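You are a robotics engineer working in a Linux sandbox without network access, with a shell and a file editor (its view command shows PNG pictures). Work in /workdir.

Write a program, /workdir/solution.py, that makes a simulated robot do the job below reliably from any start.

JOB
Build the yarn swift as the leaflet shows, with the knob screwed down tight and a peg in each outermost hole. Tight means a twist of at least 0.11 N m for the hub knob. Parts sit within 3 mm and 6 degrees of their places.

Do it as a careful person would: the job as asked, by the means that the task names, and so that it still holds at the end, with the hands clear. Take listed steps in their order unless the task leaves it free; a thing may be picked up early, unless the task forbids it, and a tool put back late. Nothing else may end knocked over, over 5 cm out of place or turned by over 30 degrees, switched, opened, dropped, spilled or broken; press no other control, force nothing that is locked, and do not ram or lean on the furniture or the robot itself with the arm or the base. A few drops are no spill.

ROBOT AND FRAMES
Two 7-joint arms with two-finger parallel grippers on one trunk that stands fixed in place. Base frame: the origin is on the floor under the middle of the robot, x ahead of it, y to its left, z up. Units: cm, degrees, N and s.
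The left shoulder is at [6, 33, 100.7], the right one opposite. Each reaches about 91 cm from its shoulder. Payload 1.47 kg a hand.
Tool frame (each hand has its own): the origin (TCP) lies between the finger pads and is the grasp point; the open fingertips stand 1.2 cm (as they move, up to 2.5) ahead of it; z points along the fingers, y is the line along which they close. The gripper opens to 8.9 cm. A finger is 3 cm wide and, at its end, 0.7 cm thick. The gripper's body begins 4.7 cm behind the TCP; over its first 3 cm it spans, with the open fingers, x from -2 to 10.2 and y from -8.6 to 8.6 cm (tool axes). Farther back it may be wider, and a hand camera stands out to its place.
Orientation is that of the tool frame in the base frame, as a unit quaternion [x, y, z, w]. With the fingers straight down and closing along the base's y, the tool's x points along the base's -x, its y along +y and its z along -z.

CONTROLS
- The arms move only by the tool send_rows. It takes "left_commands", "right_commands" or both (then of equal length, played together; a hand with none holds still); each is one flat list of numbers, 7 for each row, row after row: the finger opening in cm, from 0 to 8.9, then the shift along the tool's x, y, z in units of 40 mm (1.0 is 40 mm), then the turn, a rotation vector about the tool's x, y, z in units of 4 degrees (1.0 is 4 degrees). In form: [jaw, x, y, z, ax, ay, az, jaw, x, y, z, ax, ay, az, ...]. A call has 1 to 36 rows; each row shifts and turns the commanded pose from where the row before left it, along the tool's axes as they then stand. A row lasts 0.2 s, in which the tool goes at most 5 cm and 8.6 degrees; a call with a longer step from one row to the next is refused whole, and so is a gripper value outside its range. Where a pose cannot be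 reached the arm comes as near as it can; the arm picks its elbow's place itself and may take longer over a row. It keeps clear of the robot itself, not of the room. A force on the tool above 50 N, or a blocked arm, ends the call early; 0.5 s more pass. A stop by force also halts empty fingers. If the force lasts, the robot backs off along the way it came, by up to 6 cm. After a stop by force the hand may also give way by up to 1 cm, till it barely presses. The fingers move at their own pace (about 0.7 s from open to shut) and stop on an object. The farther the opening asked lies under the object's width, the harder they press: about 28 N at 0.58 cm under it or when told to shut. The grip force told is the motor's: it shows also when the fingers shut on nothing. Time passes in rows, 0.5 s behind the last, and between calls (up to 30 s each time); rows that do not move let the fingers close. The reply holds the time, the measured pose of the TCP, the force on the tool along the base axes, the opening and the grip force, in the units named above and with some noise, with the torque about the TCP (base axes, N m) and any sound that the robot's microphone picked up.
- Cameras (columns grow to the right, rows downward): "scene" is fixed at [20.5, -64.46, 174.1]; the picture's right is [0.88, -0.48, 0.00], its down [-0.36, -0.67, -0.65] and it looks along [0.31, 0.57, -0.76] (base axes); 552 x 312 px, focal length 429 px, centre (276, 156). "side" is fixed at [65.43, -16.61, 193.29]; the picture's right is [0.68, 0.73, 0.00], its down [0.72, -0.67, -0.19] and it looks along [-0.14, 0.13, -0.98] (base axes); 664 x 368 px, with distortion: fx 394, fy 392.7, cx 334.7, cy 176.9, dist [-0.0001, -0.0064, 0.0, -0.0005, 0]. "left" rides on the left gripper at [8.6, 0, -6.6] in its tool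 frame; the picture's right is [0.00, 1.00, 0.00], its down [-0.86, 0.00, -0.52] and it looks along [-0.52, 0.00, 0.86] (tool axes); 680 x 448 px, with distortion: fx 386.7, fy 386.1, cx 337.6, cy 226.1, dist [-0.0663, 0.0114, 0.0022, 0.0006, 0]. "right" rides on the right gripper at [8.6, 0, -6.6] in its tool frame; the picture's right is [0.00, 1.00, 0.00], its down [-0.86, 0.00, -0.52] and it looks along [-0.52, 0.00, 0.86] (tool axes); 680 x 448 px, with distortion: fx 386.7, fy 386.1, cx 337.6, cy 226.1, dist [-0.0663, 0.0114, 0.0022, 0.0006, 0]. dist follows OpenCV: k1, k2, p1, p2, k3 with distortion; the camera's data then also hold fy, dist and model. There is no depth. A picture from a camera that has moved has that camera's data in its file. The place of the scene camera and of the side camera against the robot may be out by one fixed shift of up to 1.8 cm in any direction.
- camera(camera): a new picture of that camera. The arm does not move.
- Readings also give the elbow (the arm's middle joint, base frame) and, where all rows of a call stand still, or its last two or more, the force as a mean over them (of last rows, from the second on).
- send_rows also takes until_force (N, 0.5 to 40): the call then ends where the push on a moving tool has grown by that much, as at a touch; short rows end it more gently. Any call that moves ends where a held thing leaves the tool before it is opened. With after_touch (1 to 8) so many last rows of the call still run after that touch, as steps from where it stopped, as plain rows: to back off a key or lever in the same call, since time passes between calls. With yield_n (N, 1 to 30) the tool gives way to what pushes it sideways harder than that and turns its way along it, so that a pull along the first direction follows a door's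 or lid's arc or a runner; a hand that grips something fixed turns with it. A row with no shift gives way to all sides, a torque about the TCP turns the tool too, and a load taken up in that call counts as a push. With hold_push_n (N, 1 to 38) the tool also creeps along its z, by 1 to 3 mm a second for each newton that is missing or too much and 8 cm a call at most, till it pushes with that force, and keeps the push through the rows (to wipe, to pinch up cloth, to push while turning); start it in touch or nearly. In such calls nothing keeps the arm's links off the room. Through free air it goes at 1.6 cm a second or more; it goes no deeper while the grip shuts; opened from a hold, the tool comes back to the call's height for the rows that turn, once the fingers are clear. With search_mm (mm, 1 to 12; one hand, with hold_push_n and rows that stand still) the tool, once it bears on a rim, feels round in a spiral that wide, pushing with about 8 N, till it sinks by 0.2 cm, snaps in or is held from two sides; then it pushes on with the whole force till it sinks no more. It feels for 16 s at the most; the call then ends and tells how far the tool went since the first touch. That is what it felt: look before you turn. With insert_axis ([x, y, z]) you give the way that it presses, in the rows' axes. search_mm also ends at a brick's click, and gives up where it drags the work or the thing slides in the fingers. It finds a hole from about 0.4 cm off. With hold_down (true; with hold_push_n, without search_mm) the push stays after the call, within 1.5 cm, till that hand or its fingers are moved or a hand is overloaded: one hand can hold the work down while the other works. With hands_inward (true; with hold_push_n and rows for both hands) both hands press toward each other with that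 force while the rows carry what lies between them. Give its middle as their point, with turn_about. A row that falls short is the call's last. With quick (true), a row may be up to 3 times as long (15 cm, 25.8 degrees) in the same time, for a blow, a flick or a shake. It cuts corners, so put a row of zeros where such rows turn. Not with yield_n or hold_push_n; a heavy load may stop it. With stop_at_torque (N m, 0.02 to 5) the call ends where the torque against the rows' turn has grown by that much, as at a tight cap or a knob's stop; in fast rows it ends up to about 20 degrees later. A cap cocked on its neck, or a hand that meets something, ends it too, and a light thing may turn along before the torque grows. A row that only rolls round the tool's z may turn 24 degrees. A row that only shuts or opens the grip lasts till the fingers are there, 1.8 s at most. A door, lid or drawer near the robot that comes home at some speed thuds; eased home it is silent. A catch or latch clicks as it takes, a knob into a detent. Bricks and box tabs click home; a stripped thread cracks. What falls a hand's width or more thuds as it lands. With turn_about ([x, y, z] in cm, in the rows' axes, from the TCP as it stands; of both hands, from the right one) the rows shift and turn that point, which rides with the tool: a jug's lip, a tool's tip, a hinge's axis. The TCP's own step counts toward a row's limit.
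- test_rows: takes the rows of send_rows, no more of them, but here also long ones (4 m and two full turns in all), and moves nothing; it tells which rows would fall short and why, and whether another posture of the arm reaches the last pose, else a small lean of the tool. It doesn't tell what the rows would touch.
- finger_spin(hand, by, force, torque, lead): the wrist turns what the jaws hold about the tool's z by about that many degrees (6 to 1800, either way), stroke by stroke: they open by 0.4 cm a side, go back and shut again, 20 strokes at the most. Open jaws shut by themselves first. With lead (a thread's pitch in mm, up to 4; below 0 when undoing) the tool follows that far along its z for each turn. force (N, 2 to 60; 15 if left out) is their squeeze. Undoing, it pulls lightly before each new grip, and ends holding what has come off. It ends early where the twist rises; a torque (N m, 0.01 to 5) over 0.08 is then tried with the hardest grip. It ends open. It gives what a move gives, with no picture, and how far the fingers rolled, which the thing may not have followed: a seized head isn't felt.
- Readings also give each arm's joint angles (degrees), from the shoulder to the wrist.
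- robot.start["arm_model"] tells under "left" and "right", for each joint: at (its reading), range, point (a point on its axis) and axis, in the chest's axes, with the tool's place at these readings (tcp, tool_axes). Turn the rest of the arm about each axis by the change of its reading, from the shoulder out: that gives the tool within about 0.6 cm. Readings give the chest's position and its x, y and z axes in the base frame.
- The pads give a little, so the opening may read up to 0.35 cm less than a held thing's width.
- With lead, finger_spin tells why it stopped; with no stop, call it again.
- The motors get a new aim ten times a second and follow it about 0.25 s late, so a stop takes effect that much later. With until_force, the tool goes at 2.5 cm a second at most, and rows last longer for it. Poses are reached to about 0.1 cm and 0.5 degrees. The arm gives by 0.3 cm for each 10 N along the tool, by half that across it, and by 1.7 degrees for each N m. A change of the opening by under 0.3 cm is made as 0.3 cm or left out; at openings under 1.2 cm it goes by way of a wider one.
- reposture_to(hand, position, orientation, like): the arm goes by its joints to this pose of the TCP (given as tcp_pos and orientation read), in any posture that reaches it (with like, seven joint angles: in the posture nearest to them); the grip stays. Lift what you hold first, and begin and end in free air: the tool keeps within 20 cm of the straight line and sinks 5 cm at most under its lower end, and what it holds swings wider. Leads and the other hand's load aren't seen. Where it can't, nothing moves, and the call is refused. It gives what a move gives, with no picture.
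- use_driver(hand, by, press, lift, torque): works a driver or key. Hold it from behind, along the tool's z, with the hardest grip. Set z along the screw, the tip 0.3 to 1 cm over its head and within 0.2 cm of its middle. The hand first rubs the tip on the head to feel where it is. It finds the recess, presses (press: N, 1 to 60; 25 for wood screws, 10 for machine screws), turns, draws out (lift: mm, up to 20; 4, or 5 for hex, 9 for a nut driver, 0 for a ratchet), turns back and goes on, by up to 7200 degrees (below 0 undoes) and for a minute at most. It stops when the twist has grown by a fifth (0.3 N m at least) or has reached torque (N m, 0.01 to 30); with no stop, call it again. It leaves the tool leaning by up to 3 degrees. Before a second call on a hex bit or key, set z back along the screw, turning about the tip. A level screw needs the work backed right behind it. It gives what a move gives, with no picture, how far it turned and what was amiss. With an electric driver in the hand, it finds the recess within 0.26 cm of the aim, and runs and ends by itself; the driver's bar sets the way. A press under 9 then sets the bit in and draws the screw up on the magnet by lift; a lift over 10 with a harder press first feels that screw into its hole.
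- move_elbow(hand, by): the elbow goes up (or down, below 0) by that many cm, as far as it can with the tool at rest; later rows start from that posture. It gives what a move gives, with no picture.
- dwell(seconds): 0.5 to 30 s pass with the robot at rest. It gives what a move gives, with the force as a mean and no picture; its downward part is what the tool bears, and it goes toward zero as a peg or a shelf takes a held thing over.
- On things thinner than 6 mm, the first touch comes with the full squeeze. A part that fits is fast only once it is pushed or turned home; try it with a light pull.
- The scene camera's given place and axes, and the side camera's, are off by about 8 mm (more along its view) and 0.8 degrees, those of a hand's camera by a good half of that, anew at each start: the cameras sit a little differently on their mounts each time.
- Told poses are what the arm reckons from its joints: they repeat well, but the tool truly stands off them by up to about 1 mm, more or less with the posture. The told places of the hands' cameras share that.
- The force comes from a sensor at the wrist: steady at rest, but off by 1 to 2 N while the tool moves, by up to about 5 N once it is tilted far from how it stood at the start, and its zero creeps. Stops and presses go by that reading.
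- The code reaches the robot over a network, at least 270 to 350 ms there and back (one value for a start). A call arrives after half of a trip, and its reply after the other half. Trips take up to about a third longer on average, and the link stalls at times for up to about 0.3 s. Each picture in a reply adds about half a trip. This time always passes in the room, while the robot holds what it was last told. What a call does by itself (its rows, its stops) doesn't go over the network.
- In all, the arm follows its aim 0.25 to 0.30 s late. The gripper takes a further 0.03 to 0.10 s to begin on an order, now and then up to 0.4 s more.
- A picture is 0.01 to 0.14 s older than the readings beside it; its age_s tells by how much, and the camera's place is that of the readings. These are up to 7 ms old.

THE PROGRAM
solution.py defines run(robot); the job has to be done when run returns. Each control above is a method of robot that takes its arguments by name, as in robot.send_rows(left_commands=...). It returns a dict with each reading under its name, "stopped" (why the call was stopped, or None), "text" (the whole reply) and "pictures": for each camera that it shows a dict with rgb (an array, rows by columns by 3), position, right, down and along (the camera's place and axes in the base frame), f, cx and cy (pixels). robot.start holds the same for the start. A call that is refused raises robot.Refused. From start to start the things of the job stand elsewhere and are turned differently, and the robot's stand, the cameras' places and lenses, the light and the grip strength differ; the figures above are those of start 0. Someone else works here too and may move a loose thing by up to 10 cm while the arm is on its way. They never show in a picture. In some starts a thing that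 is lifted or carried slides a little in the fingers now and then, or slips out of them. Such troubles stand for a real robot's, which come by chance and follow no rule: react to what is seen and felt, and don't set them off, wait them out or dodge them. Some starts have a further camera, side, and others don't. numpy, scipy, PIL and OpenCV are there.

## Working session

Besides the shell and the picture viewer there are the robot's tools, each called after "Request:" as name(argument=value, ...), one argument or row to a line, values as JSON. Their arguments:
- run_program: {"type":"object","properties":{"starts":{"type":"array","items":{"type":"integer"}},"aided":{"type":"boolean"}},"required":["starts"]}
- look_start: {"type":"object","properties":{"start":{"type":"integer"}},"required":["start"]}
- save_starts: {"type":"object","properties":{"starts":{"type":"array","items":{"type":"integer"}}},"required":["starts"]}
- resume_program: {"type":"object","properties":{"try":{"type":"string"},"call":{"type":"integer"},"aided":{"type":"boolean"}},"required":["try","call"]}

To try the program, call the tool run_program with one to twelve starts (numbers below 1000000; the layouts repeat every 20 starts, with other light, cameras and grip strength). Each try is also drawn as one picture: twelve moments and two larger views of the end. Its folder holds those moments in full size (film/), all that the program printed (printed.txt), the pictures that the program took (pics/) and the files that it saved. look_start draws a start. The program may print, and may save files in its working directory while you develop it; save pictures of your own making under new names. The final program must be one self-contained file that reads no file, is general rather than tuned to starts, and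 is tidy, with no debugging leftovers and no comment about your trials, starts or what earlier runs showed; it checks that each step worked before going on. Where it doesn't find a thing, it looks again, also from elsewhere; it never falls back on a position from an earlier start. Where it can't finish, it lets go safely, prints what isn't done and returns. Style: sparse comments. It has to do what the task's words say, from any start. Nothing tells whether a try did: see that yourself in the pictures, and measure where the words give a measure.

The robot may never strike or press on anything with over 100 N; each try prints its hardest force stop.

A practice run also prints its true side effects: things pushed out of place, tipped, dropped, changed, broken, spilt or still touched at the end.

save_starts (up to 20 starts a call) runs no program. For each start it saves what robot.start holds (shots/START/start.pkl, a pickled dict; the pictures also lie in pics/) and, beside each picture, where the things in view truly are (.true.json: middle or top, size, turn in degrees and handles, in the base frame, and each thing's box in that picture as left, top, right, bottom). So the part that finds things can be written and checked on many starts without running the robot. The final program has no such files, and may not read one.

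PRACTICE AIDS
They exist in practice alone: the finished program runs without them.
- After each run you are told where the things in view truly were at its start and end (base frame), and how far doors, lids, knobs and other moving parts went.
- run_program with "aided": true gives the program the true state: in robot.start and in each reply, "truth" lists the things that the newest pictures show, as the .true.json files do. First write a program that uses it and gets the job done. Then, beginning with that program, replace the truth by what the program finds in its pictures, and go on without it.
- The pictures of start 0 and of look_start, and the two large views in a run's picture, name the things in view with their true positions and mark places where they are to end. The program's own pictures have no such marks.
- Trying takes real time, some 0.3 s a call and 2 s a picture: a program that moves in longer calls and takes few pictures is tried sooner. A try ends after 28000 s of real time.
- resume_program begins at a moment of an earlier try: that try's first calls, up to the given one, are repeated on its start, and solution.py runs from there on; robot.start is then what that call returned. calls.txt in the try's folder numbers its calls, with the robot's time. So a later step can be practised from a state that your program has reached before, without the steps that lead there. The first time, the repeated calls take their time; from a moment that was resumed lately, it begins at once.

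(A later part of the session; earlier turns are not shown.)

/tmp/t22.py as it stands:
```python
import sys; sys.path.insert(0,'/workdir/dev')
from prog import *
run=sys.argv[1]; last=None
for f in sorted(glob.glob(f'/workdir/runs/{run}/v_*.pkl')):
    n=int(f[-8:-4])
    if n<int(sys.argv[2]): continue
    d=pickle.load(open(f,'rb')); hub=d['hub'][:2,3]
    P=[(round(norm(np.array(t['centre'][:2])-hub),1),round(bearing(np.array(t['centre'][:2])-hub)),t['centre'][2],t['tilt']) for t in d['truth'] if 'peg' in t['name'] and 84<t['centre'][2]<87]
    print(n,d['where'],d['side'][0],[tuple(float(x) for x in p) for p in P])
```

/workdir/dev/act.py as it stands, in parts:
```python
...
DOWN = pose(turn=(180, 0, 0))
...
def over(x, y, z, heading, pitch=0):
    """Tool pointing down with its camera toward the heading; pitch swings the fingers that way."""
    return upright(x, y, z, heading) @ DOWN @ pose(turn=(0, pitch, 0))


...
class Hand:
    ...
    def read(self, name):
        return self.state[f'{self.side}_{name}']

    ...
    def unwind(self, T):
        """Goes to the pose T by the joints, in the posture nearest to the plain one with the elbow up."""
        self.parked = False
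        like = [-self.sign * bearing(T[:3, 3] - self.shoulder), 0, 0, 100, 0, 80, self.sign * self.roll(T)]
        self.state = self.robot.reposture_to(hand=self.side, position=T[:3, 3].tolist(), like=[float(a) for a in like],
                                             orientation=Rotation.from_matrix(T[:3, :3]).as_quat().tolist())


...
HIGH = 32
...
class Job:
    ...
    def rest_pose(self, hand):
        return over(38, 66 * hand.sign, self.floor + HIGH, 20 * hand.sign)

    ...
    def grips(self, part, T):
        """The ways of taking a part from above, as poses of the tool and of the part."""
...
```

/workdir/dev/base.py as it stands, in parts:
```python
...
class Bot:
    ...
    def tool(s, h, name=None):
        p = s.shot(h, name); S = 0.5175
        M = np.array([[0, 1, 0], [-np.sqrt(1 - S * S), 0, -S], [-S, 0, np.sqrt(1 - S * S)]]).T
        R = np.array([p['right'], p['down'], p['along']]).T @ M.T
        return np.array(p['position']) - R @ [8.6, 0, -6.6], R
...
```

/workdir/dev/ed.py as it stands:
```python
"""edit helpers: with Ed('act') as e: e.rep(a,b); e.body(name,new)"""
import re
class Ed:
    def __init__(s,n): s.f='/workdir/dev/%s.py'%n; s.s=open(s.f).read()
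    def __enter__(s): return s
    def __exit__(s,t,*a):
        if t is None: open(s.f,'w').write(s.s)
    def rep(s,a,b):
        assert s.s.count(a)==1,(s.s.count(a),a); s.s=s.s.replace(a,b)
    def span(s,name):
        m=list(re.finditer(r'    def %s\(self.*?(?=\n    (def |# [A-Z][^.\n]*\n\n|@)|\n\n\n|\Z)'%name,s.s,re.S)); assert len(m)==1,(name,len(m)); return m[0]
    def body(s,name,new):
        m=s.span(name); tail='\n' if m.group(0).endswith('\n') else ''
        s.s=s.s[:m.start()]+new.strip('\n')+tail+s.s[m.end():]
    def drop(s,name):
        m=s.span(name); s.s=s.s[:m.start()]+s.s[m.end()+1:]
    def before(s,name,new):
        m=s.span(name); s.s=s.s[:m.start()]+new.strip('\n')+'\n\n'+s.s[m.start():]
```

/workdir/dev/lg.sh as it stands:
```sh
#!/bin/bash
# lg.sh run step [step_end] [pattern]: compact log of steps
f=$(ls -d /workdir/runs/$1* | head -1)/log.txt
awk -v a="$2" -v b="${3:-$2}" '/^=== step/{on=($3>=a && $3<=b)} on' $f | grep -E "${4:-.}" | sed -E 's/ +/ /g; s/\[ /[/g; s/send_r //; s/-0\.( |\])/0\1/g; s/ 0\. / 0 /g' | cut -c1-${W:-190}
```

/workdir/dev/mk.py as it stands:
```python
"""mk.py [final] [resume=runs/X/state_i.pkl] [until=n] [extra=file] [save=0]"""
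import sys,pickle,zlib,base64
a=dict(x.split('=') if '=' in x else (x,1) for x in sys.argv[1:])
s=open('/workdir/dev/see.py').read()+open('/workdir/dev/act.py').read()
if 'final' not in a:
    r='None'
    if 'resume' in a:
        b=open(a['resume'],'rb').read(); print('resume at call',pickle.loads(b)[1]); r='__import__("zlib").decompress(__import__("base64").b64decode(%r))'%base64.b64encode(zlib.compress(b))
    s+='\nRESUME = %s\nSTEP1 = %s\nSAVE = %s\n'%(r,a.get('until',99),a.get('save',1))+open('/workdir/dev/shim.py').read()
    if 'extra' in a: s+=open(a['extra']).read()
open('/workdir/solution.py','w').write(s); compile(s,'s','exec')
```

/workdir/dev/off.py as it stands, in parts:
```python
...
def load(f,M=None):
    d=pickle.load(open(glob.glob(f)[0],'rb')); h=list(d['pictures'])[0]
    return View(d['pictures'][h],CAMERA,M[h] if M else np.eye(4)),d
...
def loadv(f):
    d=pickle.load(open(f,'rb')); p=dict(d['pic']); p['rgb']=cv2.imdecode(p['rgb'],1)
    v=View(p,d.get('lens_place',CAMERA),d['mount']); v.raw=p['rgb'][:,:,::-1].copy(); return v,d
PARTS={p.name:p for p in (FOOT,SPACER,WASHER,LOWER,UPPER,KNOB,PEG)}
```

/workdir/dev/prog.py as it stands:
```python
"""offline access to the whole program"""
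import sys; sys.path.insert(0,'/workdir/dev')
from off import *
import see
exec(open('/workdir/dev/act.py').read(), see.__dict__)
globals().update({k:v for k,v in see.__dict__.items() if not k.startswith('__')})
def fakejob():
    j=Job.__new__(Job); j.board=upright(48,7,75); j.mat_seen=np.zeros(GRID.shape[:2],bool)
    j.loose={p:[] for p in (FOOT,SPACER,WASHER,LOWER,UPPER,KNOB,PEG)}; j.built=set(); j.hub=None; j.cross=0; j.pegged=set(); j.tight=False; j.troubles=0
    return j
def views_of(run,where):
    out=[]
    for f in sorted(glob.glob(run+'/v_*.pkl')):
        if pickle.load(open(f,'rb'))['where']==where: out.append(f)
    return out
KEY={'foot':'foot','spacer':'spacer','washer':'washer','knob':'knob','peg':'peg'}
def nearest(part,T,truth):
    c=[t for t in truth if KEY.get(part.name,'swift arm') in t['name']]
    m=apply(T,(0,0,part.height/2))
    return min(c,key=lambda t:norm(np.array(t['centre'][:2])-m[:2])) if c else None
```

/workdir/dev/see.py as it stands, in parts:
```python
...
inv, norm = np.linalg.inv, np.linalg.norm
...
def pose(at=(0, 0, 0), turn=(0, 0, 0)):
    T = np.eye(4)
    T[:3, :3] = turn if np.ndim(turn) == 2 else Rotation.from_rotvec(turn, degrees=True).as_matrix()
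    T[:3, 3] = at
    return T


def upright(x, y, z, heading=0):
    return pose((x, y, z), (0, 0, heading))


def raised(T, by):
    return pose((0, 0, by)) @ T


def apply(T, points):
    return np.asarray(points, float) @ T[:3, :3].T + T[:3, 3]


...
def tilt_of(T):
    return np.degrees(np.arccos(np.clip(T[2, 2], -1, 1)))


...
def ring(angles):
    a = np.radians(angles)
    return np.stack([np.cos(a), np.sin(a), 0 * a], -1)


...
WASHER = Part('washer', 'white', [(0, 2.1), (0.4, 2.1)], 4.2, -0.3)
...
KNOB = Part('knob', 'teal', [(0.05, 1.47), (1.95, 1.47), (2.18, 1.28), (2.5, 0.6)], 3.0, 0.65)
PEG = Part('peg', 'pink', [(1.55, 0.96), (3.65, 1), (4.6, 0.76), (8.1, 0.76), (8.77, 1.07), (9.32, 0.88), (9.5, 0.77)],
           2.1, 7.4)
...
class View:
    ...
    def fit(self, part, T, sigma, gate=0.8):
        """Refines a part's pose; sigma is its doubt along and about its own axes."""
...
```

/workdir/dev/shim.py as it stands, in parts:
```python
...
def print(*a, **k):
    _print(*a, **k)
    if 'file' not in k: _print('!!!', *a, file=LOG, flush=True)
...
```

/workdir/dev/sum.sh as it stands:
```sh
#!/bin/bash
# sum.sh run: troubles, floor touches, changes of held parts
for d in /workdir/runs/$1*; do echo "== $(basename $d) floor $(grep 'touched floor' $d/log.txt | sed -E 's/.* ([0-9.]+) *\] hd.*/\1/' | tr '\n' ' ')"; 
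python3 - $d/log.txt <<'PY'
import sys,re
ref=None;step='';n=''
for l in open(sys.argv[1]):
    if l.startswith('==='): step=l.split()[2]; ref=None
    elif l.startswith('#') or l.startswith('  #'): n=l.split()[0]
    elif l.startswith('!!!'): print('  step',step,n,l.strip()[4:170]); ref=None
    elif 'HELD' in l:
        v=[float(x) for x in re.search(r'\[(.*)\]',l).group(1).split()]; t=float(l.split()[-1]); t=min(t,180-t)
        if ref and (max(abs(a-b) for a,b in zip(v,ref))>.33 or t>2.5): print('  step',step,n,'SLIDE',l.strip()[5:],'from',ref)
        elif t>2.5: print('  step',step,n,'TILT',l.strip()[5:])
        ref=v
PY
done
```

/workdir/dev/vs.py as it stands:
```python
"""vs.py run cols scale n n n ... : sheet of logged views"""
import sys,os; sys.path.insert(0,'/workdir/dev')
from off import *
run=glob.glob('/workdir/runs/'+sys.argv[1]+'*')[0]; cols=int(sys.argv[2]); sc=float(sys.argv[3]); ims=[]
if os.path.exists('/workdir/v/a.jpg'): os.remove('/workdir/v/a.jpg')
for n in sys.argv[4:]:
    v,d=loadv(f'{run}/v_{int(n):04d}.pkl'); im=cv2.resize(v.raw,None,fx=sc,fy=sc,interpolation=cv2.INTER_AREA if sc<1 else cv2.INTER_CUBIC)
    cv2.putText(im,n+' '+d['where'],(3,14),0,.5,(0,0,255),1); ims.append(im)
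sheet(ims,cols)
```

Request:
run_program(
  starts=[2,4,13],
  aided=true,
)

```text
start 2: the program ran to its end; ended at 1016 s after 412 calls; force stops 0; side effects: none; picture: runs/026_start2/film.png
truly, at the start (base frame, cm): swift foot middle [34.2, 3.3, 79.5], turned -32.0 degrees; hub spacer middle [54.2, 2.7, 76.4], turned -136.0 degrees; slip washer middle [35.8, -30.3, 76.3], turned 90.0 degrees; swift arm middle [46.2, 17.8, 76.2], turned 175.0 degrees; swift arm middle [45.4, 35.8, 76.2], turned -180.0 degrees; skein peg middle [45.2, -22.2, 80.1], turned 90.0 degrees; skein peg middle [53.2, -22.1, 80.1], turned 90.0 degrees; skein peg middle [45.3, -30.2, 80.1], turned 90.0 degrees; skein peg middle [53.3, -30.1, 80.1], turned 90.0 degrees; hub knob middle [36.2, -15.6, 76.5], turned -53.0 degrees; swift project board middle [45.1, 2.8, 75.4], turned -90.0 degrees; yarn swift leaflet middle [81.0, -2.5, 87.3], turned -88.0 degrees
truly, at the end (base frame, cm): swift foot middle [38.2, 3.9, 79.5], turned -38.0 degrees; hub spacer middle [38.1, 3.9, 79.0], turned -127.0 degrees; slip washer middle [38.2, 3.8, 80.3], turned 66.0 degrees; swift arm middle [38.2, 3.9, 81.4], turned 114.0 degrees; swift arm middle [38.2, 3.9, 81.4], turned 25.0 degrees; skein peg middle [44.5, -10.3, 85.5], turned 75.0 degrees; skein peg middle [52.3, 10.5, 85.5], turned 25.0 degrees; skein peg middle [24.2, -2.8, 85.5], turned -4.0 degrees; skein peg middle [31.9, 18.0, 85.5], turned 138.0 degrees; hub knob middle [38.2, 3.9, 83.7], turned -25.0 degrees
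Trying to put on the washer: the foot is not where it was
Trying to put on the arm with the notch down: the foot is not where it was
Trying to screw down the knob: the foot is not where it was
Trying to put in peg 2: the arms on the hub are not seen well
The yarn swift is built.
calls 412 clock 1016 real 1910

start 4: the program ran to its end; ended at 1137 s after 444 calls; force stops 0; side effects: none; picture: runs/026_start4/film.png
truly, at the start (base frame, cm): swift foot middle [45.0, 20.5, 79.5], turned -20.0 degrees; hub spacer middle [66.6, 5.5, 76.4], turned -97.0 degrees; slip washer middle [41.6, -20.0, 76.3], turned 90.0 degrees; swift arm middle [51.1, 38.1, 76.2], turned -180.0 degrees; swift arm middle [51.1, 46.1, 76.2], turned -180.0 degrees; skein peg middle [51.0, -11.9, 80.1], turned 90.0 degrees; skein peg middle [59.0, -11.8, 80.1], turned 90.0 degrees; skein peg middle [51.1, -19.9, 80.1], turned 90.0 degrees; skein peg middle [59.1, -19.8, 80.1], turned 90.0 degrees; hub knob middle [65.2, -11.1, 76.5], turned 142.0 degrees; swift project board middle [50.8, 13.1, 75.4], turned -90.0 degrees; yarn swift leaflet middle [86.1, 3.9, 87.3], turned -83.0 degrees
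truly, at the end (base frame, cm): swift foot middle [44.1, 7.7, 79.5], turned -38.0 degrees; hub spacer middle [44.2, 7.7, 79.0], turned -105.0 degrees; swift arm middle [44.2, 7.6, 81.4], turned -152.0 degrees; swift arm middle [44.2, 7.6, 81.4], turned 117.0 degrees; skein peg middle [57.9, 14.9, 85.5], turned 175.0 degrees; skein peg middle [51.1, -6.2, 85.5], turned 52.0 degrees; skein peg middle [30.5, 0.4, 85.5], turned -13.0 degrees; skein peg middle [37.3, 21.5, 85.5], turned 126.0 degrees; hub knob middle [44.1, 7.7, 83.7], turned 174.0 degrees
Trying to put on the spacer: the spacer slipped out of the fingers
Trying to put on the spacer: the spacer slipped out of the fingers
Trying to put on the washer: the foot is not where it was
Trying to put on the arm with the notch down: the foot is not where it was
Trying to screw down the knob: the foot is not where it was
The yarn swift is built.
calls 444 clock 1137 real 2121

start 13: the program ran to its end; ended at 1471 s after 600 calls; force stops 0; side effects: none; picture: runs/026_start13/film.png
truly, at the start (base frame, cm): swift foot middle [43.9, -3.1, 79.5], turned 61.0 degrees; hub spacer middle [65.4, -18.1, 76.4], turned 25.0 degrees; slip washer middle [42.0, -32.8, 76.3], turned 90.0 degrees; swift arm middle [49.3, 18.7, 76.2], turned 173.0 degrees; swift arm middle [51.6, 33.2, 76.2], turned -180.0 degrees; skein peg middle [51.5, -24.8, 80.1], turned 90.0 degrees; skein peg middle [59.5, -24.7, 80.1], turned 90.0 degrees; skein peg middle [51.5, -32.8, 80.1], turned 90.0 degrees; skein peg middle [59.5, -32.7, 80.1], turned 90.0 degrees; hub knob middle [36.4, 9.0, 76.5], turned 163.0 degrees; swift project board middle [51.3, 0.2, 75.4], turned -90.0 degrees
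truly, at the end (base frame, cm): swift foot middle [44.1, -3.3, 79.5], turned 57.0 degrees; hub spacer middle [44.1, -3.3, 79.0], turned 44.0 degrees; slip washer middle [44.1, -3.3, 80.3], turned -178.0 degrees; swift arm middle [44.2, -3.3, 81.4], turned 103.0 degrees; swift arm middle [44.2, -3.3, 81.4], turned 14.0 degrees; skein peg middle [47.6, -18.4, 85.5], turned 69.0 degrees; skein peg middle [40.8, 11.8, 85.5], turned -45.0 degrees; skein peg middle [59.3, 0.4, 85.5], turned 9.0 degrees; skein peg middle [29.1, -7.0, 85.5], turned -21.0 degrees; hub knob middle [44.1, -3.3, 83.7], turned 166.0 degrees
Trying to put on the washer: the foot is not where it was
Trying to put on the washer: the washer does not go onto the post
Trying to put on the washer: the washer does not go onto the post
Trying to put on the arm with the notch down: the foot is not where it was
Trying to screw down the knob: the foot is not where it was
Trying to put in peg 2: the arms on the hub are not seen well
Trying to put in peg 4: it found no way there; nothing moved
Trying to put in peg 4: it found no way there; nothing moved
Trying to put in peg 4: it found no way there; nothing moved
The yarn swift is built.
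calls 597 clock 1471 real 2944
```

```bash
cd /workdir; dev/sum.sh 026 | cut -c1-150; W=150 dev/lg.sh 026_start4 1 1 | grep -B9 -A1 '!!! ODD\|SOUND' | grep -v 'see_hub' | head -50
```

```text
== 026_start13 floor 75.27 75.37 
  step 2 #82 INJECT hub (6, -5)
  step 2 #84 Trying to put on the washer: the foot is not where it was
  step 2 #121 SLIDE washer [-0.25  0.05  1.55] tilt 11 from [-0.23, 0.01, 1.57]
  step 2 #123 SLIDE washer [-0.26  0.02  1.59] tilt 11 from [-0.25, 0.05, 1.55]
  step 2 #127 SLIDE washer [-0.22  0.03  1.55] tilt 11 from [-0.26, 0.02, 1.59]
  step 2 #129 SLIDE washer [-0.27  0.02  1.57] tilt 11 from [-0.22, 0.03, 1.55]
  step 2 #133 SLIDE washer [-0.22 -0.01  1.5 ] tilt 11 from [-0.27, 0.02, 1.57]
  step 2 #135 SLIDE washer [-0.31  0.01  1.5 ] tilt 11 from [-0.22, -0.01, 1.5]
  step 2 #138 Trying to put on the washer: the washer does not go onto the post
  step 2 #168 SLIDE washer [-0.27 -0.03  1.67] tilt 1 from [-0.11, 0.13, 2.0]
  step 2 #172 SLIDE washer [-0.27 -0.    1.56] tilt 10 from [-0.27, 0.05, 1.63]
  step 2 #176 SLIDE washer [-0.29  0.    1.65] tilt 10 from [-0.27, -0.0, 1.56]
  step 2 #178 SLIDE washer [-0.19  0.02  1.61] tilt 10 from [-0.29, 0.0, 1.65]
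  step 2 #182 SLIDE washer [-0.23 -0.01  1.62] tilt 7 from [-0.19, 0.02, 1.61]
  step 2 #184 SLIDE washer [-0.3  -0.02  1.56] tilt 14 from [-0.23, -0.01, 1.62]
  step 2 #187 Trying to put on the washer: the washer does not go onto the post
  step 4 #256 INJECT hub (-4, 7)
  step 4 #258 Trying to put on the arm with the notch down: the foot is not where it was
  step 5 #308 INJECT hub (3, 3)
  step 5 #310 Trying to screw down the knob: the foot is not where it was
  step 7 #388 INJECT hub at peg
  step 7 #399 SLIDE peg [-0.35 -0.23  5.04] tilt 3 from [-0.19, -0.16, 5.15]
  step 7 #399 Trying to put in peg 2: the arms on the hub are not seen well
  step 9 #477 Trying to put in peg 4: it found no way there; nothing moved
  step 9 #505 Trying to put in peg 4: it found no way there; nothing moved
  step 9 #532 Trying to put in peg 4: it found no way there; nothing moved
  step 9 #576 TILT peg [-0.02 -0.11  5.13] tilt 3
  step 9 #578 SLIDE peg [ 0.01 -0.24  5.08] tilt 3 from [-0.02, -0.11, 5.13]
  step 9 #597 The yarn swift is built.
  step 9 #597 calls 597 clock 1471 real 2944
== 026_start2 floor 75.33 75.37 75.38 
  step 2 #97 INJECT hub (6, -5)
  step 2 #99 Trying to put on the washer: the foot is not where it was
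  step 4 #167 INJECT hub (-4, 7)
  step 4 #169 Trying to put on the arm with the notch down: the foot is not where it was
  step 5 #218 INJECT hub (3, 3)
  step 5 #220 Trying to screw down the knob: the foot is not where it was
  step 7 #300 INJECT hub at peg
  step 7 #311 Trying to put in peg 2: the arms on the hub are not seen well
  step 9 #412 The yarn swift is built.
  step 9 #412 calls 412 clock 1016 real 1910
== 026_start4 floor 75.32 75.27 75.3 
  step 1 #76 ODD STOP stopped in row 5 (left hand): the held thing left the tool; the commanded pose is now the measured one
  step 1 #77 Trying to put on the spacer: the spacer slipped out of the fingers
  step 1 #107 ODD STOP stopped in row 5 (left hand): the held thing left the tool; the commanded pose is now the measured one
  step 1 #108 Trying to put on the spacer: the spacer slipped out of the fingers
  step 2 #160 INJECT hub (6, -5)
  step 2 #162 Trying to put on the washer: the foot is not where it was
  step 4 #230 INJECT hub (-4, 7)
  step 4 #232 Trying to put on the arm with the notch down: the foot is not where it was
  step 5 #284 INJECT hub (3, 3)
  step 5 #286 Trying to screw down the knob: the foot is not where it was
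  step 7 #360 INJECT hub at peg
  step 9 #444 The yarn swift is built.
  step 9 #444 calls 444 clock 1137 real 2121
 refit spacer [66.63 5.57 75.3 ] hd -0.0 tilt 0.0 d [-0.01 -0.02 0 ] [0. 0.01 0 ] sc 266 su 0.76 h 1 true [66.6, 5.5] z 75.3 yaw -97.0 tilt 0
 #72 166s l n=11 [66.63, 5.58, 83.2] F [-0.4, 0.3, 0.2] open 6.21 j [-1, 55, 43, 69, -37, 69, -138] 
#73 look l in hover [66.63 5.59 83.22] hd -179.8 tilt 0.0
 refit spacer [66.61 5.56 75.26] hd -0.0 tilt 0.0 d [-0.02 -0.01 -0.04] [0.01 -0.01 0 ] sc 244 su 0.69 h 1 true [66.6, 5.5] z 75.3 yaw -97.0 tilt 0
 any_way spacer seed [66.61 5.56] [66.61 5.56 75.26] hd -0.0 tilt 0.0 axis [0 0 1.] sc 244 su 0.69 true [66.6, 5.5] z 75.3 yaw -97.0 tilt 0
 refit spacer [66.59 5.56 75.3 ] hd -0.0 tilt 0.0 d [-0.02 0 -0.01] [0.01 -0.01 0 ] sc 243 su 0.69 h 1 true [66.6, 5.5] z 75.3 yaw -97.0 tilt 0
 #74 169s l n=2 [66.57, 5.61, 81.56] F [-0.4, 0.4, 0.2] open 6.21 j [-1, 56, 42, 70, -37, 67, -138] 
 #75 172s l n=12 [66.64, 5.63, 78.11] F [-0.4, 0.3, 0.3] open 6.21 j [-1, 59, 41, 71, -38, 64, -137] 
 #76 174s l n=1 [66.64, 5.61, 78.16] F [-0.3, 0.3, 0.3] open 4.35 j [-1, 59, 41, 71, -38, 64, -138] 
!!! ODD STOP stopped in row 5 (left hand): the held thing left the tool; the commanded pose is now the measured one
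 #77 176s l n=5 [66.56, 5.55, 81.18] F [-0.5, 0.3, 0.1] open 1.25 j [-1, 56, 42, 70, -37, 67, -138] STOP stopped in row 5 (left hand): the held thing 
--
 refit spacer [66.54 5.54 75.3 ] hd -0.0 tilt 0.0 d [-0.02 -0.03 -0.01] [0. 0 0] sc 259 su 0.74 h 1 true [66.5, 5.5] z 75.3 yaw -107.0 tilt 0
 #103 251s l n=2 [66.53, 5.56, 81.66] F [0.1, 0.4, 0.2] open 6.08 j [7, 51, 27, 71, -23, 63, -104] 
 #104 255s l n=12 [66.54, 5.52, 78.12] F [-0.3, 0.3, 0.1] open 6.08 j [7, 54, 26, 72, -24, 60, -104] 
 #105 257s l n=1 [66.54, 5.52, 78.16] F [-0.3, 0.3, 0.3] open 4.29 j [7, 54, 26, 72, -24, 60, -104] 
 #106 259s l n=5 [66.55, 5.51, 81.16] F [0.0, 0.3, -0.2] open 4.29 j [7, 52, 27, 71, -23, 63, -104] 
#107 look l in pick [66.54 5.52 81.16] hd -140.1 tilt 0.3
 HELD spacer [0.1 -0.06 1.76] tilt 0
 in_hand spacer [66.57 5.46 78.26] hd -140.1 tilt 0.2 d [0.05 0.06 -0.04] [-0.04 0.11 0 ] sc 168 su 0.33 h 1 true [66.5, 5.4] z 78.3 yaw -107.0 tilt 0
 in_hand spacer [64.63 4. 80.2 ] hd -140.1 tilt 1.3 d [2.49 -0.06 1.88] [0. 1.55 0 ] sc 38 su 0.07 h 0 true [66.5, 5.4] z 78.3 yaw -107.0 tilt 0
!!! ODD STOP stopped in row 5 (left hand): the held thing left the tool; the commanded pose is now the measured one
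 #108 261s l n=13 [64.35, 5.77, 87.89] F [-0.2, 0.4, 0.3] open 0.0 j [5, 42, 29, 76, -20, 67, -102] STOP stopped in row 5 (left hand): the held thing 
```

```bash
cd /workdir; W=165 dev/lg.sh 026_start13 2 2 | sed -n '/#109/,/#127/p' | grep -v 'see_hub' | head -60
```

```text
 #109 253s r n=6 [41.77, -33.02, 83.17] F [0.6, -0.2, -0.2] open 6.0 j [-77, -32, 78, 147, 44, 50, 122] 
#110 look r in hover [41.83 -33.11 83.17] hd -154.8 tilt 0.3
 refit washer [41.73 -33.02 76.22] hd -0.0 tilt 0.0 d [-0.12 0.03 0.05] [0 -0.01 0 ] sc 231 su 0.79 h 0 true [41.8, -32.9] z 76.1 yaw 90.0 tilt 0
 refit washer [41.77 -33.01 76.17] hd -0.0 tilt 0.0 d [0.03 0.01 0 ] [0.01 -0.02 0 ] sc 228 su 0.79 h 0 true [41.8, -32.9] z 76.1 yaw 90.0 tilt 0
 #111 255s r n=2 [41.72, -32.92, 81.82] F [0.5, -0.3, -0.1] open 6.0 j [-79, -31, 82, 148, 45, 46, 122] 
 #112 258s r n=12 [41.7, -32.9, 78.2] F [0.9, 0.0, -0.1] open 6.0 j [-90, -28, 96, 149, 49, 39, 120] 
 #113 260s r n=1 [41.69, -32.9, 78.21] F [0.7, 0.0, -0.1] open 3.91 j [-90, -28, 95, 149, 49, 39, 120] 
 #114 262s r n=5 [41.7, -32.89, 81.21] F [0.6, -0.1, -0.5] open 3.91 j [-80, -30, 84, 148, 45, 45, 122] 
#115 look r in pick [41.77 -32.97 81.21] hd -155.3 tilt 0.2
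 HELD washer [-0.09 0.15 1.91] tilt 0
 in_hand washer [41.9 -32.92 79.07] hd -155.3 tilt 0.5 d [-0.13 0.01 -0.1 ] [-0.02 -0.53 0 ] sc 210 su 0.56 h 0 true [41.8, -32.8] z 79.1 yaw 90.0 tilt 0
 in_hand washer [42.69 -32.54 78.03] hd -155.2 tilt 13.6 d [-1.01 -0.02 -1.14] [0. 13.5 0 ] sc 152 su 0.42 h 0 true [41.8, -32.8] z 79.1 yaw 90.0 tilt 0
 #116 267s r n=19 [44.01, -3.26, 87.85] F [0.8, -0.3, -0.3] open 3.89 j [-77, -23, 110, 121, 28, 54, 68] 
#117 look r in align [44.16 -3.37 87.84] hd -49.9 tilt 0.7
 HELD washer [-0.21 0.02 1.85] tilt 1
 in_hand washer [44.05 -3.23 85.69] hd -49.9 tilt 0.1 d [-0.02 -0.01 -0.02] [-0.09 -0.02 0 ] sc 204 su 0.54 h 0 true [44.0, -3.2] z 85.7 yaw -162.0 tilt 1
 in_hand washer [43.55 -2.67 84.8 ] hd -49.9 tilt 13.0 d [-0.76 -0.04 -0.91] [0. 12.87 0 ] sc 145 su 0.40 h 0 true [44.0, -3.2] z 85.7 yaw -162.0 tilt 1
 #118 269s r n=3 [44.01, -3.31, 86.34] F [0.7, -0.2, -0.1] open 3.89 j [-78, -25, 112, 122, 30, 53, 66] 
#119 look r in align [44.16 -3.39 86.37] hd -50.0 tilt 0.7
 HELD washer [-0.23 0.01 1.57] tilt 0
 in_hand washer [43.94 -3.26 84.33] hd -50.0 tilt 0.5 d [-0.07 -0.09 0.11] [-0.09 0.43 0 ] sc 66 su 0.18 h 0 true [44.0, -3.2] z 84.6 yaw -162.0 tilt 0
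 in_hand washer [43.67 -2.7 83.71] hd -49.9 tilt 11.8 d [-0.67 0.06 -0.51] [0. 11.71 0 ] sc 165 su 0.44 h 0 true [44.0, -3.2] z 84.6 yaw -162.0 tilt 0
 #120 271s r n=3 [44.07, -3.43, 87.06] F [0.9, -0.3, -0.1] open 3.89 j [-69, -30, 106, 122, 23, 51, 74] 
#121 look r in align [44.2 -3.53 87.07] hd -50.0 tilt 11.1
 HELD washer [-0.25 0.05 1.55] tilt 11
 in_hand washer [44.02 -3.32 84.29] hd -50.0 tilt 0.0 d [0. -0.07 0 ] [0. 0 0] sc 160 su 0.43 h 0 true [44.2, -3.6] z 84.7 yaw -162.0 tilt 11
 in_hand washer [43.98 -3.29 84.22] hd -50.0 tilt 0.6 d [-0.04 -0.08 -0.06] [-0.01 0.55 0 ] sc 161 su 0.43 h 0 true [44.2, -3.6] z 84.7 yaw -162.0 tilt 11
 #122 273s r n=2 [44.17, -3.37, 87.02] F [0.9, -0.3, -0.3] open 3.89 j [-69, -30, 106, 122, 23, 51, 74] 
#123 look r in align [44.28 -3.45 87.01] hd -50.0 tilt 11.1
 HELD washer [-0.26 0.02 1.59] tilt 11
 in_hand washer [44.08 -3.25 84.23] hd -50.0 tilt 0.0 d [0 -0.02 0 ] [-0.01 -0.01 0 ] sc 156 su 0.42 h 0 true [44.3, -3.5] z 84.7 yaw -162.0 tilt 11
 in_hand washer [44.05 -3.16 84.1 ] hd -50.0 tilt 1.2 d [-0.09 0.02 -0.13] [0. 1.11 0 ] sc 150 su 0.41 h 0 true [44.3, -3.5] z 84.7 yaw -162.0 tilt 11
 #124 277s r n=28 [44.17, -3.33, 85.55] F [0.4, -0.1, 0.4] open 3.89 j [-71, -31, 108, 122, 25, 49, 74] STOP stopped in row 13 (right hand): FORCE; the co
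 #125 292s r n=6 [43.97, -3.03, 84.27] F [0.3, 0.3, 0.2] open 3.89 j [-72, -34, 110, 122, 27, 49, 71] STOP stopped in row 6 (right hand): it sank and bears again, or
 #126 294s r n=5 [44.0, -3.05, 87.47] F [0.8, 0.0, -0.3] open 3.89 j [-68, -32, 105, 121, 24, 53, 73] 
#127 look r in align [44.17 -3.12 87.46] hd -48.9 tilt 11.2
```

```bash
cd /workdir; W=150 dev/lg.sh 026_start13 9 9 | sed -n '1,/#479/p' | grep -v 'see_hub' | head -50
```

```text
=== step 9 put in peg 4 at call 461
 SWING -60
 #462 1178s r n=15 [38.06, -65.99, 107.45] F [0.4, -0.3, -0.5] open 8.88 j [-26, -4, -18, 104, -2, 80, -25] 
 #463 1182s l n=19 [34.36, 0.27, 86.51] F [0.0, -0.2, -0.7] open 4.23 j [29, 2, 20, 134, -1, 45, 29] 
 #464 1186s l n=16 [34.36, 0.26, 83.5] F [0.1, -0.2, -0.6] open 4.23 j [29, 5, 20, 135, -3, 40, 30] 
 #465 1190s l n=16 [42.63, 6.95, 83.64] F [0.0, 0.0, -0.7] open 4.23 j [19, 8, 16, 131, -3, 41, -43] 
 #466 1192s l n=4 [42.6, 6.94, 87.66] F [0.1, 0.0, -0.6] open 4.23 j [19, 3, 17, 129, -1, 48, -45] 
 #467 1195s l n=9 [43.32, 0.39, 111.25] F [0.2, -0.7, -1.0] open 8.88 j [20, -14, 11, 117, 30, 59, -59] 
#468 look l in overview [43.32 0.41 111.25] hd -78.4 tilt 31.0
 overview hub [44.22 -3.28 75.34] hd 0.0 tilt 0.0 cross -258.1 {1, 2, 3}
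 #469 1200s l n=16 [38.33, 66.09, 107.57] F [0.1, -0.3, -0.4] open 8.88 j [-19, -4, -26, 103, -2, 80, -24] 
 #470 1204s r n=19 [61.0, -27.62, 83.15] F [0.0, -0.5, -0.1] open 3.89 j [-3, 25, 10, 107, -6, 48, -107] 
#471 look r in hover [61.09 -27.66 83.17] hd 116.2 tilt 0.1
 refit peg [59.97 -25.63 76.63] hd -62.9 tilt 86.3 d [0.51 0.08 0.05] [0.05 -1.75 0 ] sc 282 su 0.82 h 0 true [61.8, -29.6] z 74.8 yaw 12.0 tilt 98
 #472 1206s r n=2 [60.98, -27.94, 83.15] F [0.2, -0.5, -0.4] open 3.89 j [-4, 25, 10, 107, -5, 48, -107] 
#473 look r in hover [61.08 -27.93 83.15] hd 116.2 tilt 0.0
 refit peg [59.9 -25.54 76.91] hd -63.1 tilt 85.0 d [0.27 0.02 -0.12] [0.07 -1.34 0 ] sc 293 su 0.84 h 0 true [61.8, -29.6] z 74.8 yaw 12.0 tilt 98
 #474 1208s r n=2 [60.94, -27.91, 81.9] F [0.2, -0.8, -0.1] open 3.89 j [-4, 26, 10, 108, -6, 46, -107] 
 #475 1211s r n=12 [60.97, -27.9, 78.45] F [0.1, -0.5, -0.1] open 3.89 j [-3, 30, 9, 109, -7, 41, -106] 
 #476 1213s r n=1 [60.96, -27.89, 78.45] F [0.1, -0.4, -0.2] open 1.96 j [-3, 30, 9, 109, -7, 41, -106] 
 #477 1216s r n=11 [61.09, -27.86, 107.35] F [0.0, -0.9, -0.1] open 1.96 j [-4, 15, 12, 80, -3, 84, -109] 
!!! Trying to put in peg 4: it found no way there; nothing moved
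 #478 1219s r n=12 [60.92, -27.93, 80.85] F [0.1, -0.7, -0.4] open 1.96 j [-4, 27, 11, 108, -7, 45, -106] 
 #479 1224s r n=19 [60.92, -27.89, 78.45] F [0.4, -0.6, -0.1] open 1.96 j [-4, 30, 10, 109, -8, 42, -106] STOP stopped in row 19 (right hand): FORCE; 
```

```bash
cd /workdir; python /tmp/t22.py 026_start13 1 >/dev/null 2>&1; W=150 dev/lg.sh 026_start13 7 7 | sed -n '/#399/,/#408/p' | head -24; echo; W=140 dev/lg.sh 026_start13 9 9 '^  #|!!!' | sed -n '/#53[0-3]/p;/#55[2-9]/p;/#56[0-4]/p' | head -24; python dev/vs.py 026_start13 2 0.8 117 119 172 399
```

```text
#399 look r in align [46.83 15.09 94.24] hd -20.9 tilt 0.4
 HELD peg [-0.35 -0.23 5.04] tilt 3
 in_hand peg [46.93 15.55 84.39] hd -20.9 tilt 3.0 d [-0.06 0.45 0 ] [2.85 -0.07 0 ] sc 273 su 0.66 h 0 true [46.6, 15.4] z 84.3 yaw 30.0 tilt 3
 in_hand peg [46.94 15.55 84.37] hd -20.9 tilt 3.0 d [-0.05 0.45 -0.02] [2.86 -0.28 0 ] sc 274 su 0.66 h 0 true [46.6, 15.4] z 84.3 yaw 30.0 tilt 3
 see_arm he hub [41.26 0.56 80.52] hd 69.6 tilt 0.1 d [0. -0.02 0 ] [0.04 -0.05 0.29] sc 7 su 0.01 h 0 true [44.2, -3.3] z 80.4 yaw 159.0 tilt 0
!!! Trying to put in peg 2: the arms on the hub are not seen well
 #400 1044s r n=25 [59.52, -24.57, 87.93] F [0.4, -0.7, -0.5] open 2.07 j [-17, 20, 30, 109, -16, 52, -19] 
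 #401 1047s r n=19 [59.56, -24.52, 86.67] F [0.6, -0.6, -0.1] open 2.07 j [-17, 21, 29, 110, -17, 50, -18] STOP stopped in row 12 (right hand): FORCE;
 #402 1064s r n=6 [59.66, -24.5, 86.54] F [1.0, -1.7, 3.6] open 2.05 j [-15, 22, 28, 110, -17, 51, -19] 
 #403 1066s r n=1 [59.65, -24.5, 86.54] F [0.6, -0.5, -0.2] open 3.89 j [-15, 21, 28, 110, -17, 50, -19] 
 #404 1068s r n=5 [59.56, -24.34, 92.34] F [0.4, -0.6, -0.3] open 3.89 j [-16, 17, 29, 106, -13, 58, -21] 
 #405 1070s r n=6 [59.57, -24.46, 110.38] F [0.4, -0.2, -0.3] open 3.89 j [-14, 14, 29, 80, -10, 87, -25] 
 #406 1072s repost r n=0 [37.8, -66.13, 107.4] F [0.3, -0.8, -0.2] open 3.89 j [-44, -4, -2, 104, 0, 80, -26] 
 #407 1076s l n=16 [37.15, 1.91, 111.25] F [0.3, -0.1, -0.7] open 8.88 j [25, -31, 21, 131, -2, 50, 26] 
#408 look l in overview [37.18 1.98 111.29] hd -20.7 tilt 31.0

 #530 1336s r n=12 [60.7, -27.86, 78.17] F [0.2, -0.6, -0.2] open 3.91 j [-16, 32, 23, 109, -18, 43, -100] 
 #531 1338s r n=1 [60.71, -27.87, 78.2] F [0.4, -0.6, 0.0] open 1.96 j [-16, 32, 23, 109, -18, 43, -100] 
 #532 1341s r n=11 [60.81, -27.84, 107.47] F [0.1, -0.6, -0.4] open 1.96 j [-17, 16, 28, 80, -8, 85, -107] 
 #533 1344s r n=12 [60.74, -27.86, 80.57] F [0.4, -0.6, -0.3] open 1.96 j [-18, 30, 26, 108, -17, 46, -101] 
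 #553 1393s r n=19 [60.54, -27.75, 82.95] F [0.1, -0.6, -0.1] open 3.89 j [-29, 30, 38, 108, -23, 50, -97] 
 #555 1395s r n=2 [60.88, -27.83, 83.25] F [0.0, -0.6, -0.2] open 3.89 j [-28, 30, 38, 107, -23, 51, -96] 
 #557 1397s r n=2 [60.78, -27.74, 81.83] F [0.5, -0.6, -0.2] open 3.89 j [-27, 32, 37, 107, -24, 49, -95] 
 #558 1400s r n=12 [60.76, -27.8, 78.5] F [0.2, -0.7, -0.1] open 3.89 j [-26, 35, 35, 108, -27, 46, -93] 
 #559 1401s r n=1 [60.76, -27.81, 78.49] F [0.2, -0.5, -0.1] open 1.96 j [-26, 35, 35, 108, -27, 46, -93] 
 #560 1404s r n=11 [60.78, -27.68, 107.44] F [0.2, -0.4, -0.3] open 1.96 j [-28, 19, 42, 80, -13, 86, -103] 
 #561 1411s repost r n=0 [37.7, -1.7, 107.38] F [0.1, -0.7, -0.2] open 1.96 j [58, -27, -37, 155, 109, 60, 35] 
 #562 1412s r n=2 [37.64, -1.75, 106.87] F [0.1, -0.5, 0.0] open 1.96 j [58, -26, -37, 156, 110, 61, 34] 
 #563 1417s l n=20 [38.1, -0.2, 119.13] F [0.4, 0.0, -0.2] open 3.84 j [21, 3, 26, 77, -1, 101, -23] 
```

View /workdir/v/a.jpg

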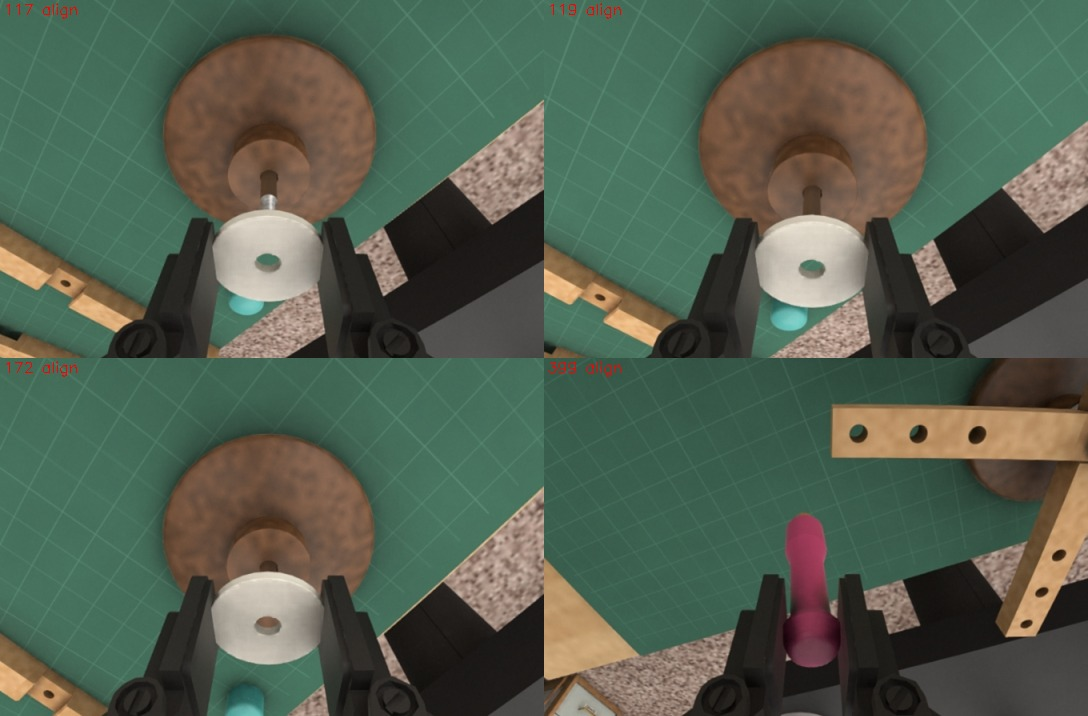

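```bash
cd /workdir; cat > /tmp/t33.py <<'E'
import sys; sys.path.insert(0,'/workdir/dev')
from prog import *
import os
def truth_held(v,d,part):
    c=[t for t in d['truth'] if KEY.get(part.name,'swift arm') in t['name']]
    return min(c,key=lambda t:norm(t['centre']-v.tool[:3,3])) if c else None
for run in sorted(glob.glob('/workdir/runs/019*')+glob.glob('/workdir/runs/02[136]*')):
  for f in sorted(glob.glob(run+'/v_*.pkl')):
    d=pickle.load(open(f,'rb'))
    if d['part']!='washer' or d['where'] not in('pick','align'): continue
    v,d=loadv(f); part=WASHER; E=v.tool@d['held']; t=truth_held(v,d,part)
    if tilt_of(d['held']@DOWN)>5: continue
    s=''
    for sig,g in (((0.3,0.3,0.04,.2,.3,.3),.5),((1,0.3,1,.2,.3,.3),1.0),((1,.3,1,.2,8,.3),1.0)):
        x=v.fit(part,E,sig,g); e=apply(inv(v.tool),apply(x.pose,(0,0,.2)))-apply(inv(v.tool),t['centre'])
        s+=' | %3d x%5.2f z%5.2f t%2.0f'%(x.score,e[0],e[2],tilt_of(inv(E)@x.pose))
    print(os.path.basename(run),f[-8:-4],s)
E
python /tmp/t33.py | awk 'NR%2==1 || /026_start13/' | cut -c1-120
```

```text
019_start10 0082  | 188 x-0.07 z-0.04 t 1 | 205 x-0.17 z 0.07 t 0 | 207 x-0.12 z 0.01 t 1
019_start10 0086  | 239 x-0.08 z 0.03 t 0 | 239 x-0.08 z 0.04 t 0 | 240 x-0.12 z 0.08 t 0
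019_start17 0145  | 195 x-0.04 z 0.09 t 0 | 196 x-0.06 z 0.11 t 0 | 143 x-0.69 z 0.95 t12
019_start17 0149  | 229 x-0.06 z 0.06 t 0 | 229 x-0.06 z 0.07 t 0 | 224 x-0.10 z 0.10 t 0
019_start19 0103  | 215 x-0.06 z 0.03 t 0 | 217 x-0.06 z 0.03 t 0 | 161 x-0.45 z 0.61 t10
019_start19 0107  | 228 x-0.07 z 0.00 t 0 | 228 x-0.07 z 0.01 t 0 | 234 x-0.18 z 0.12 t 1
021_start1 0161  | 170 x-0.13 z 0.07 t 0 | 172 x-0.17 z 0.11 t 0 | 121 x-1.13 z 1.31 t16
021_start1 0165  | 216 x-0.07 z-0.01 t 0 | 216 x-0.07 z-0.01 t 0 | 161 x-0.49 z 0.61 t10
021_start11 0161  | 167 x-0.07 z 0.06 t 0 | 178 x-0.14 z 0.15 t 0 | 152 x-0.53 z 0.78 t10
021_start11 0165  | 193 x-0.09 z 0.13 t 0 | 193 x-0.10 z 0.13 t 0 | 157 x-0.49 z 0.77 t10
021_start6 0255  | 218 x-0.29 z 0.11 t 0 | 228 x-0.37 z 0.20 t 0 | 233 x-0.41 z 0.24 t 1
021_start6 0259  | 215 x-0.35 z 0.07 t 0 | 215 x-0.36 z 0.08 t 0 | 176 x-0.68 z 0.43 t 3
026_start13 0082  | 212 x-0.13 z 0.09 t 1 | 229 x-0.21 z 0.17 t 0 | 152 x-0.77 z 0.93 t11
026_start13 0084  | 239 x-0.15 z 0.05 t 0 | 240 x-0.16 z 0.07 t 0 | 131 x-0.99 z 1.11 t15
026_start13 0115  | 210 x-0.04 z 0.03 t 1 | 224 x-0.12 z 0.12 t 0 | 152 x-0.87 z 1.08 t14
026_start13 0117  | 203 x 0.06 z 0.11 t 0 | 205 x 0.04 z 0.12 t 0 | 145 x-0.64 z 1.01 t13
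026_start13 0119  |  66 x 0.01 z 0.27 t 0 | 235 x 0.03 z 0.15 t 0 | 164 x-0.54 z 0.90 t12
026_start13 0166  | 205 x-0.03 z 0.04 t 1 | 215 x-0.10 z 0.12 t 0 | 147 x-0.59 z 0.81 t11
026_start13 0168  | 110 x 0.17 z 0.38 t 0 | 134 x 0.73 z-0.40 t 0 | 133 x-0.37 z 0.73 t11
026_start13 0170  |  21 x 0.27 z 0.18 t 0 | 151 x 0.73 z-0.34 t 0 | 173 x-0.37 z 0.79 t11
026_start13 0216  | 208 x-0.09 z 0.06 t 1 | 227 x-0.18 z 0.16 t 0 | 169 x-0.52 z 0.70 t 9
026_start13 0218  | 218 x 0.13 z 0.14 t 0 | 220 x 0.11 z 0.16 t 0 | 182 x-0.26 z 0.74 t10
026_start13 0220  | 238 x 0.13 z 0.07 t 0 | 238 x 0.13 z 0.07 t 0 | 234 x 0.03 z 0.19 t 1
026_start2 0097  | 192 x-0.01 z-0.03 t 0 | 198 x-0.07 z 0.03 t 0 | 151 x-0.59 z 0.75 t11
026_start2 0130  | 188 x-0.07 z 0.01 t 0 | 190 x-0.10 z 0.05 t 0 | 151 x-0.50 z 0.63 t 9
026_start2 0134  | 209 x 0.05 z-0.03 t 0 | 209 x 0.05 z-0.03 t 0 | 160 x-0.61 z 0.84 t12
026_start4 0162  | 215 x-0.11 z 0.15 t 0 | 216 x-0.12 z 0.17 t 0 | 167 x-0.48 z 0.74 t10
026_start4 0195  | 205 x-0.19 z 0.17 t 0 | 206 x-0.21 z 0.19 t 0 | 150 x-0.69 z 0.90 t11
```

```bash
cd /workdir; cat > /tmp/t34.py <<'E'
import sys; sys.path.insert(0,'/workdir/dev')
from prog import *
import os
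rng=np.random.default_rng(0)
def truth_held(v,d,part):
    c=[t for t in d['truth'] if KEY.get(part.name,'swift arm') in t['name']]
    return min(c,key=lambda t:norm(t['centre']-v.tool[:3,3])) if c else None
def choose(v,part,E,multi):
    swing = 3 if part is PEG else 0.2
    firm=v.fit(part,E,(0.3,0.3,0.04,swing,.3,.3),.5)
    tip=0.5 if part is KNOB or (multi and part is WASHER) else 8
    fits=[v.fit(part,E,(1,.3,1,swing,tip,.3),1.0)]
    if multi: fits+=[v.fit(part,E@pose(s),(.3,.3,.3,swing,.3,.3),.4) for s in ((.4,0,0),(-.4,0,0),(0,0,.4),(0,0,-.4))]
    free=max(fits,key=lambda f:f.score)
    return free if free.score>1.15*firm.score+10 or free.holes and not firm.holes else firm
name=sys.argv[1]; R={0:[],1:[]}; R0={0:[],1:[]}
for run in sorted(glob.glob('/workdir/runs/019*')+glob.glob('/workdir/runs/02[136]*')):
  for f in sorted(glob.glob(run+'/v_*.pkl')):
    d=pickle.load(open(f,'rb'))
    if not d['part'] or name not in d['part'] or d['where']!='align': continue
    if name in('peg','arm') and rng.random()>.35: continue
    v,d=loadv(f); part=PARTS[d['part']]; E=v.tool@d['held']; t=truth_held(v,d,part)
    if tilt_of(d['held']@DOWN)>5 or not t: continue
    for m in (0,1):
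        x=choose(v,part,E,m); R0[m].append(np.r_[apply(inv(x.pose),t['centre'])[:2],apply(inv(x.pose),t['centre'])[2]-part.height/2])
    a=rng.uniform(0,6.28); E2=E@pose((.4*np.cos(a),0,.4*np.sin(a)))
    for m in (0,1):
        x=choose(v,part,E2,m); R[m].append(np.r_[apply(inv(x.pose),t['centre'])[:2],apply(inv(x.pose),t['centre'])[2]-part.height/2])
for lab,Q in (('as is',R0),('shifted',R)):
  for m in (0,1):
    e=np.array(Q[m]); print(name,lab,'multi' if m else 'old  ',len(e),'|x| pct50/90/max',np.percentile(abs(e[:,0]),[50,90,100]),'|z|',np.percentile(abs(e[:,2]),[50,90,100]),'n>0.3',(abs(e[:,0])>.3).sum())
E
(python /tmp/t34.py washer; python /tmp/t34.py knob) > /tmp/o1 2>&1 & (python /tmp/t34.py peg; python /tmp/t34.py arm) > /tmp/o2 2>&1; wait; cat /tmp/o1 /tmp/o2
```

```text
washer as is old   27 |x| pct50/90/max [0.1  0.27 0.36] |z| [0.07 0.25 0.99] n>0.3 3
washer as is multi 27 |x| pct50/90/max [0.09 0.17 0.35] |z| [0.07 0.14 0.17] n>0.3 2
washer shifted old   27 |x| pct50/90/max [0.3  0.54 0.89] |z| [0.31 1.09 1.37] n>0.3 14
washer shifted multi 27 |x| pct50/90/max [0.1  0.23 0.37] |z| [0.08 0.16 0.29] n>0.3 2
knob as is old   19 |x| pct50/90/max [0.04 0.16 0.24] |z| [0.04 0.08 0.09] n>0.3 0
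knob as is multi 19 |x| pct50/90/max [0.04 0.16 0.24] |z| [0.04 0.08 0.09] n>0.3 0
knob shifted old   19 |x| pct50/90/max [0.02 0.2  0.31] |z| [0.04 0.09 0.11] n>0.3 1
knob shifted multi 19 |x| pct50/90/max [0.02 0.2  0.31] |z| [0.04 0.09 0.11] n>0.3 1
peg as is old   40 |x| pct50/90/max [0.08 0.15 0.28] |z| [0.04 0.09 0.11] n>0.3 0
peg as is multi 40 |x| pct50/90/max [0.08 0.15 0.28] |z| [0.04 0.09 0.11] n>0.3 0
peg shifted old   40 |x| pct50/90/max [0.08 0.24 0.48] |z| [0.05 0.25 0.36] n>0.3 1
peg shifted multi 40 |x| pct50/90/max [0.08 0.19 0.26] |z| [0.05 0.17 0.27] n>0.3 0
arm as is old   18 |x| pct50/90/max [0.04 0.07 0.11] |z| [0.05 0.08 0.09] n>0.3 0
arm as is multi 18 |x| pct50/90/max [0.04 0.07 0.11] |z| [0.05 0.08 0.09] n>0.3 0
arm shifted old   18 |x| pct50/90/max [0.04 0.1  0.29] |z| [0.05 0.13 0.43] n>0.3 0
arm shifted multi 18 |x| pct50/90/max [0.04 0.07 0.09] |z| [0.05 0.08 0.13] n>0.3 0
```

```bash
cd /workdir; python - <<'E'
import sys; sys.path.insert(0,'dev')
from ed import Ed
with Ed('act') as e:
    e.rep("""        free = view.fit(part, expected, (1, 0.3, 1, swing, 0.5 if part is KNOB else 8, 0.3), 1.0)
""","""        slid = [view.fit(part, expected @ pose((x, 0, z)), (0.3, 0.3, 0.3, swing, 0.3, 0.3), 0.4)
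                for x, z, _ in 0.4 * ring(np.arange(0, 360, 90))]
        tipped = view.fit(part, expected, (1, 0.3, 1, swing, 0.5 if part in (WASHER, KNOB) else 8, 0.3), 1.0)
        free = max(*slid, tipped, key=lambda fit: fit.score)
""")
E
cat > /tmp/x_stage.py <<'E'
def build(self):
    self.board[2, 3] = 75.3
    for hand in self.hands: hand.unwind(self.rest_pose(hand)); hand.parked = True
    T = upright(50, 0, 76.3, 30) @ pose(turn=(0, -90, 0))
    for hand in self.hands:
        tool = self.grips(PEG, T)[0][0]; held = inv(tool) @ T
        for y in (15, 30):
            for hd in (-80, -40, 0, 40, 80):
                try:
                    hand.unwind(over(44, y * hand.sign, self.floor + HIGH, hd * hand.sign))
                    t = SPY.clock
                    hand.unwind(raised(upright(38, 0, self.floor + HIGH - 3, 100 * hand.sign) @ inv(held), 0.4))
                    print(hand.side, y, hd, 'ok %.1f' % (SPY.clock - t), [round(a) for a in hand.read('joint angles')])
                except self.robot.Refused as why:
                    print(hand.side, y, hd, why)
        hand.unwind(self.rest_pose(hand))
Job.build = build
E
python dev/mk.py extra=/tmp/x_stage.py save=0
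```

```text
(no output)
```

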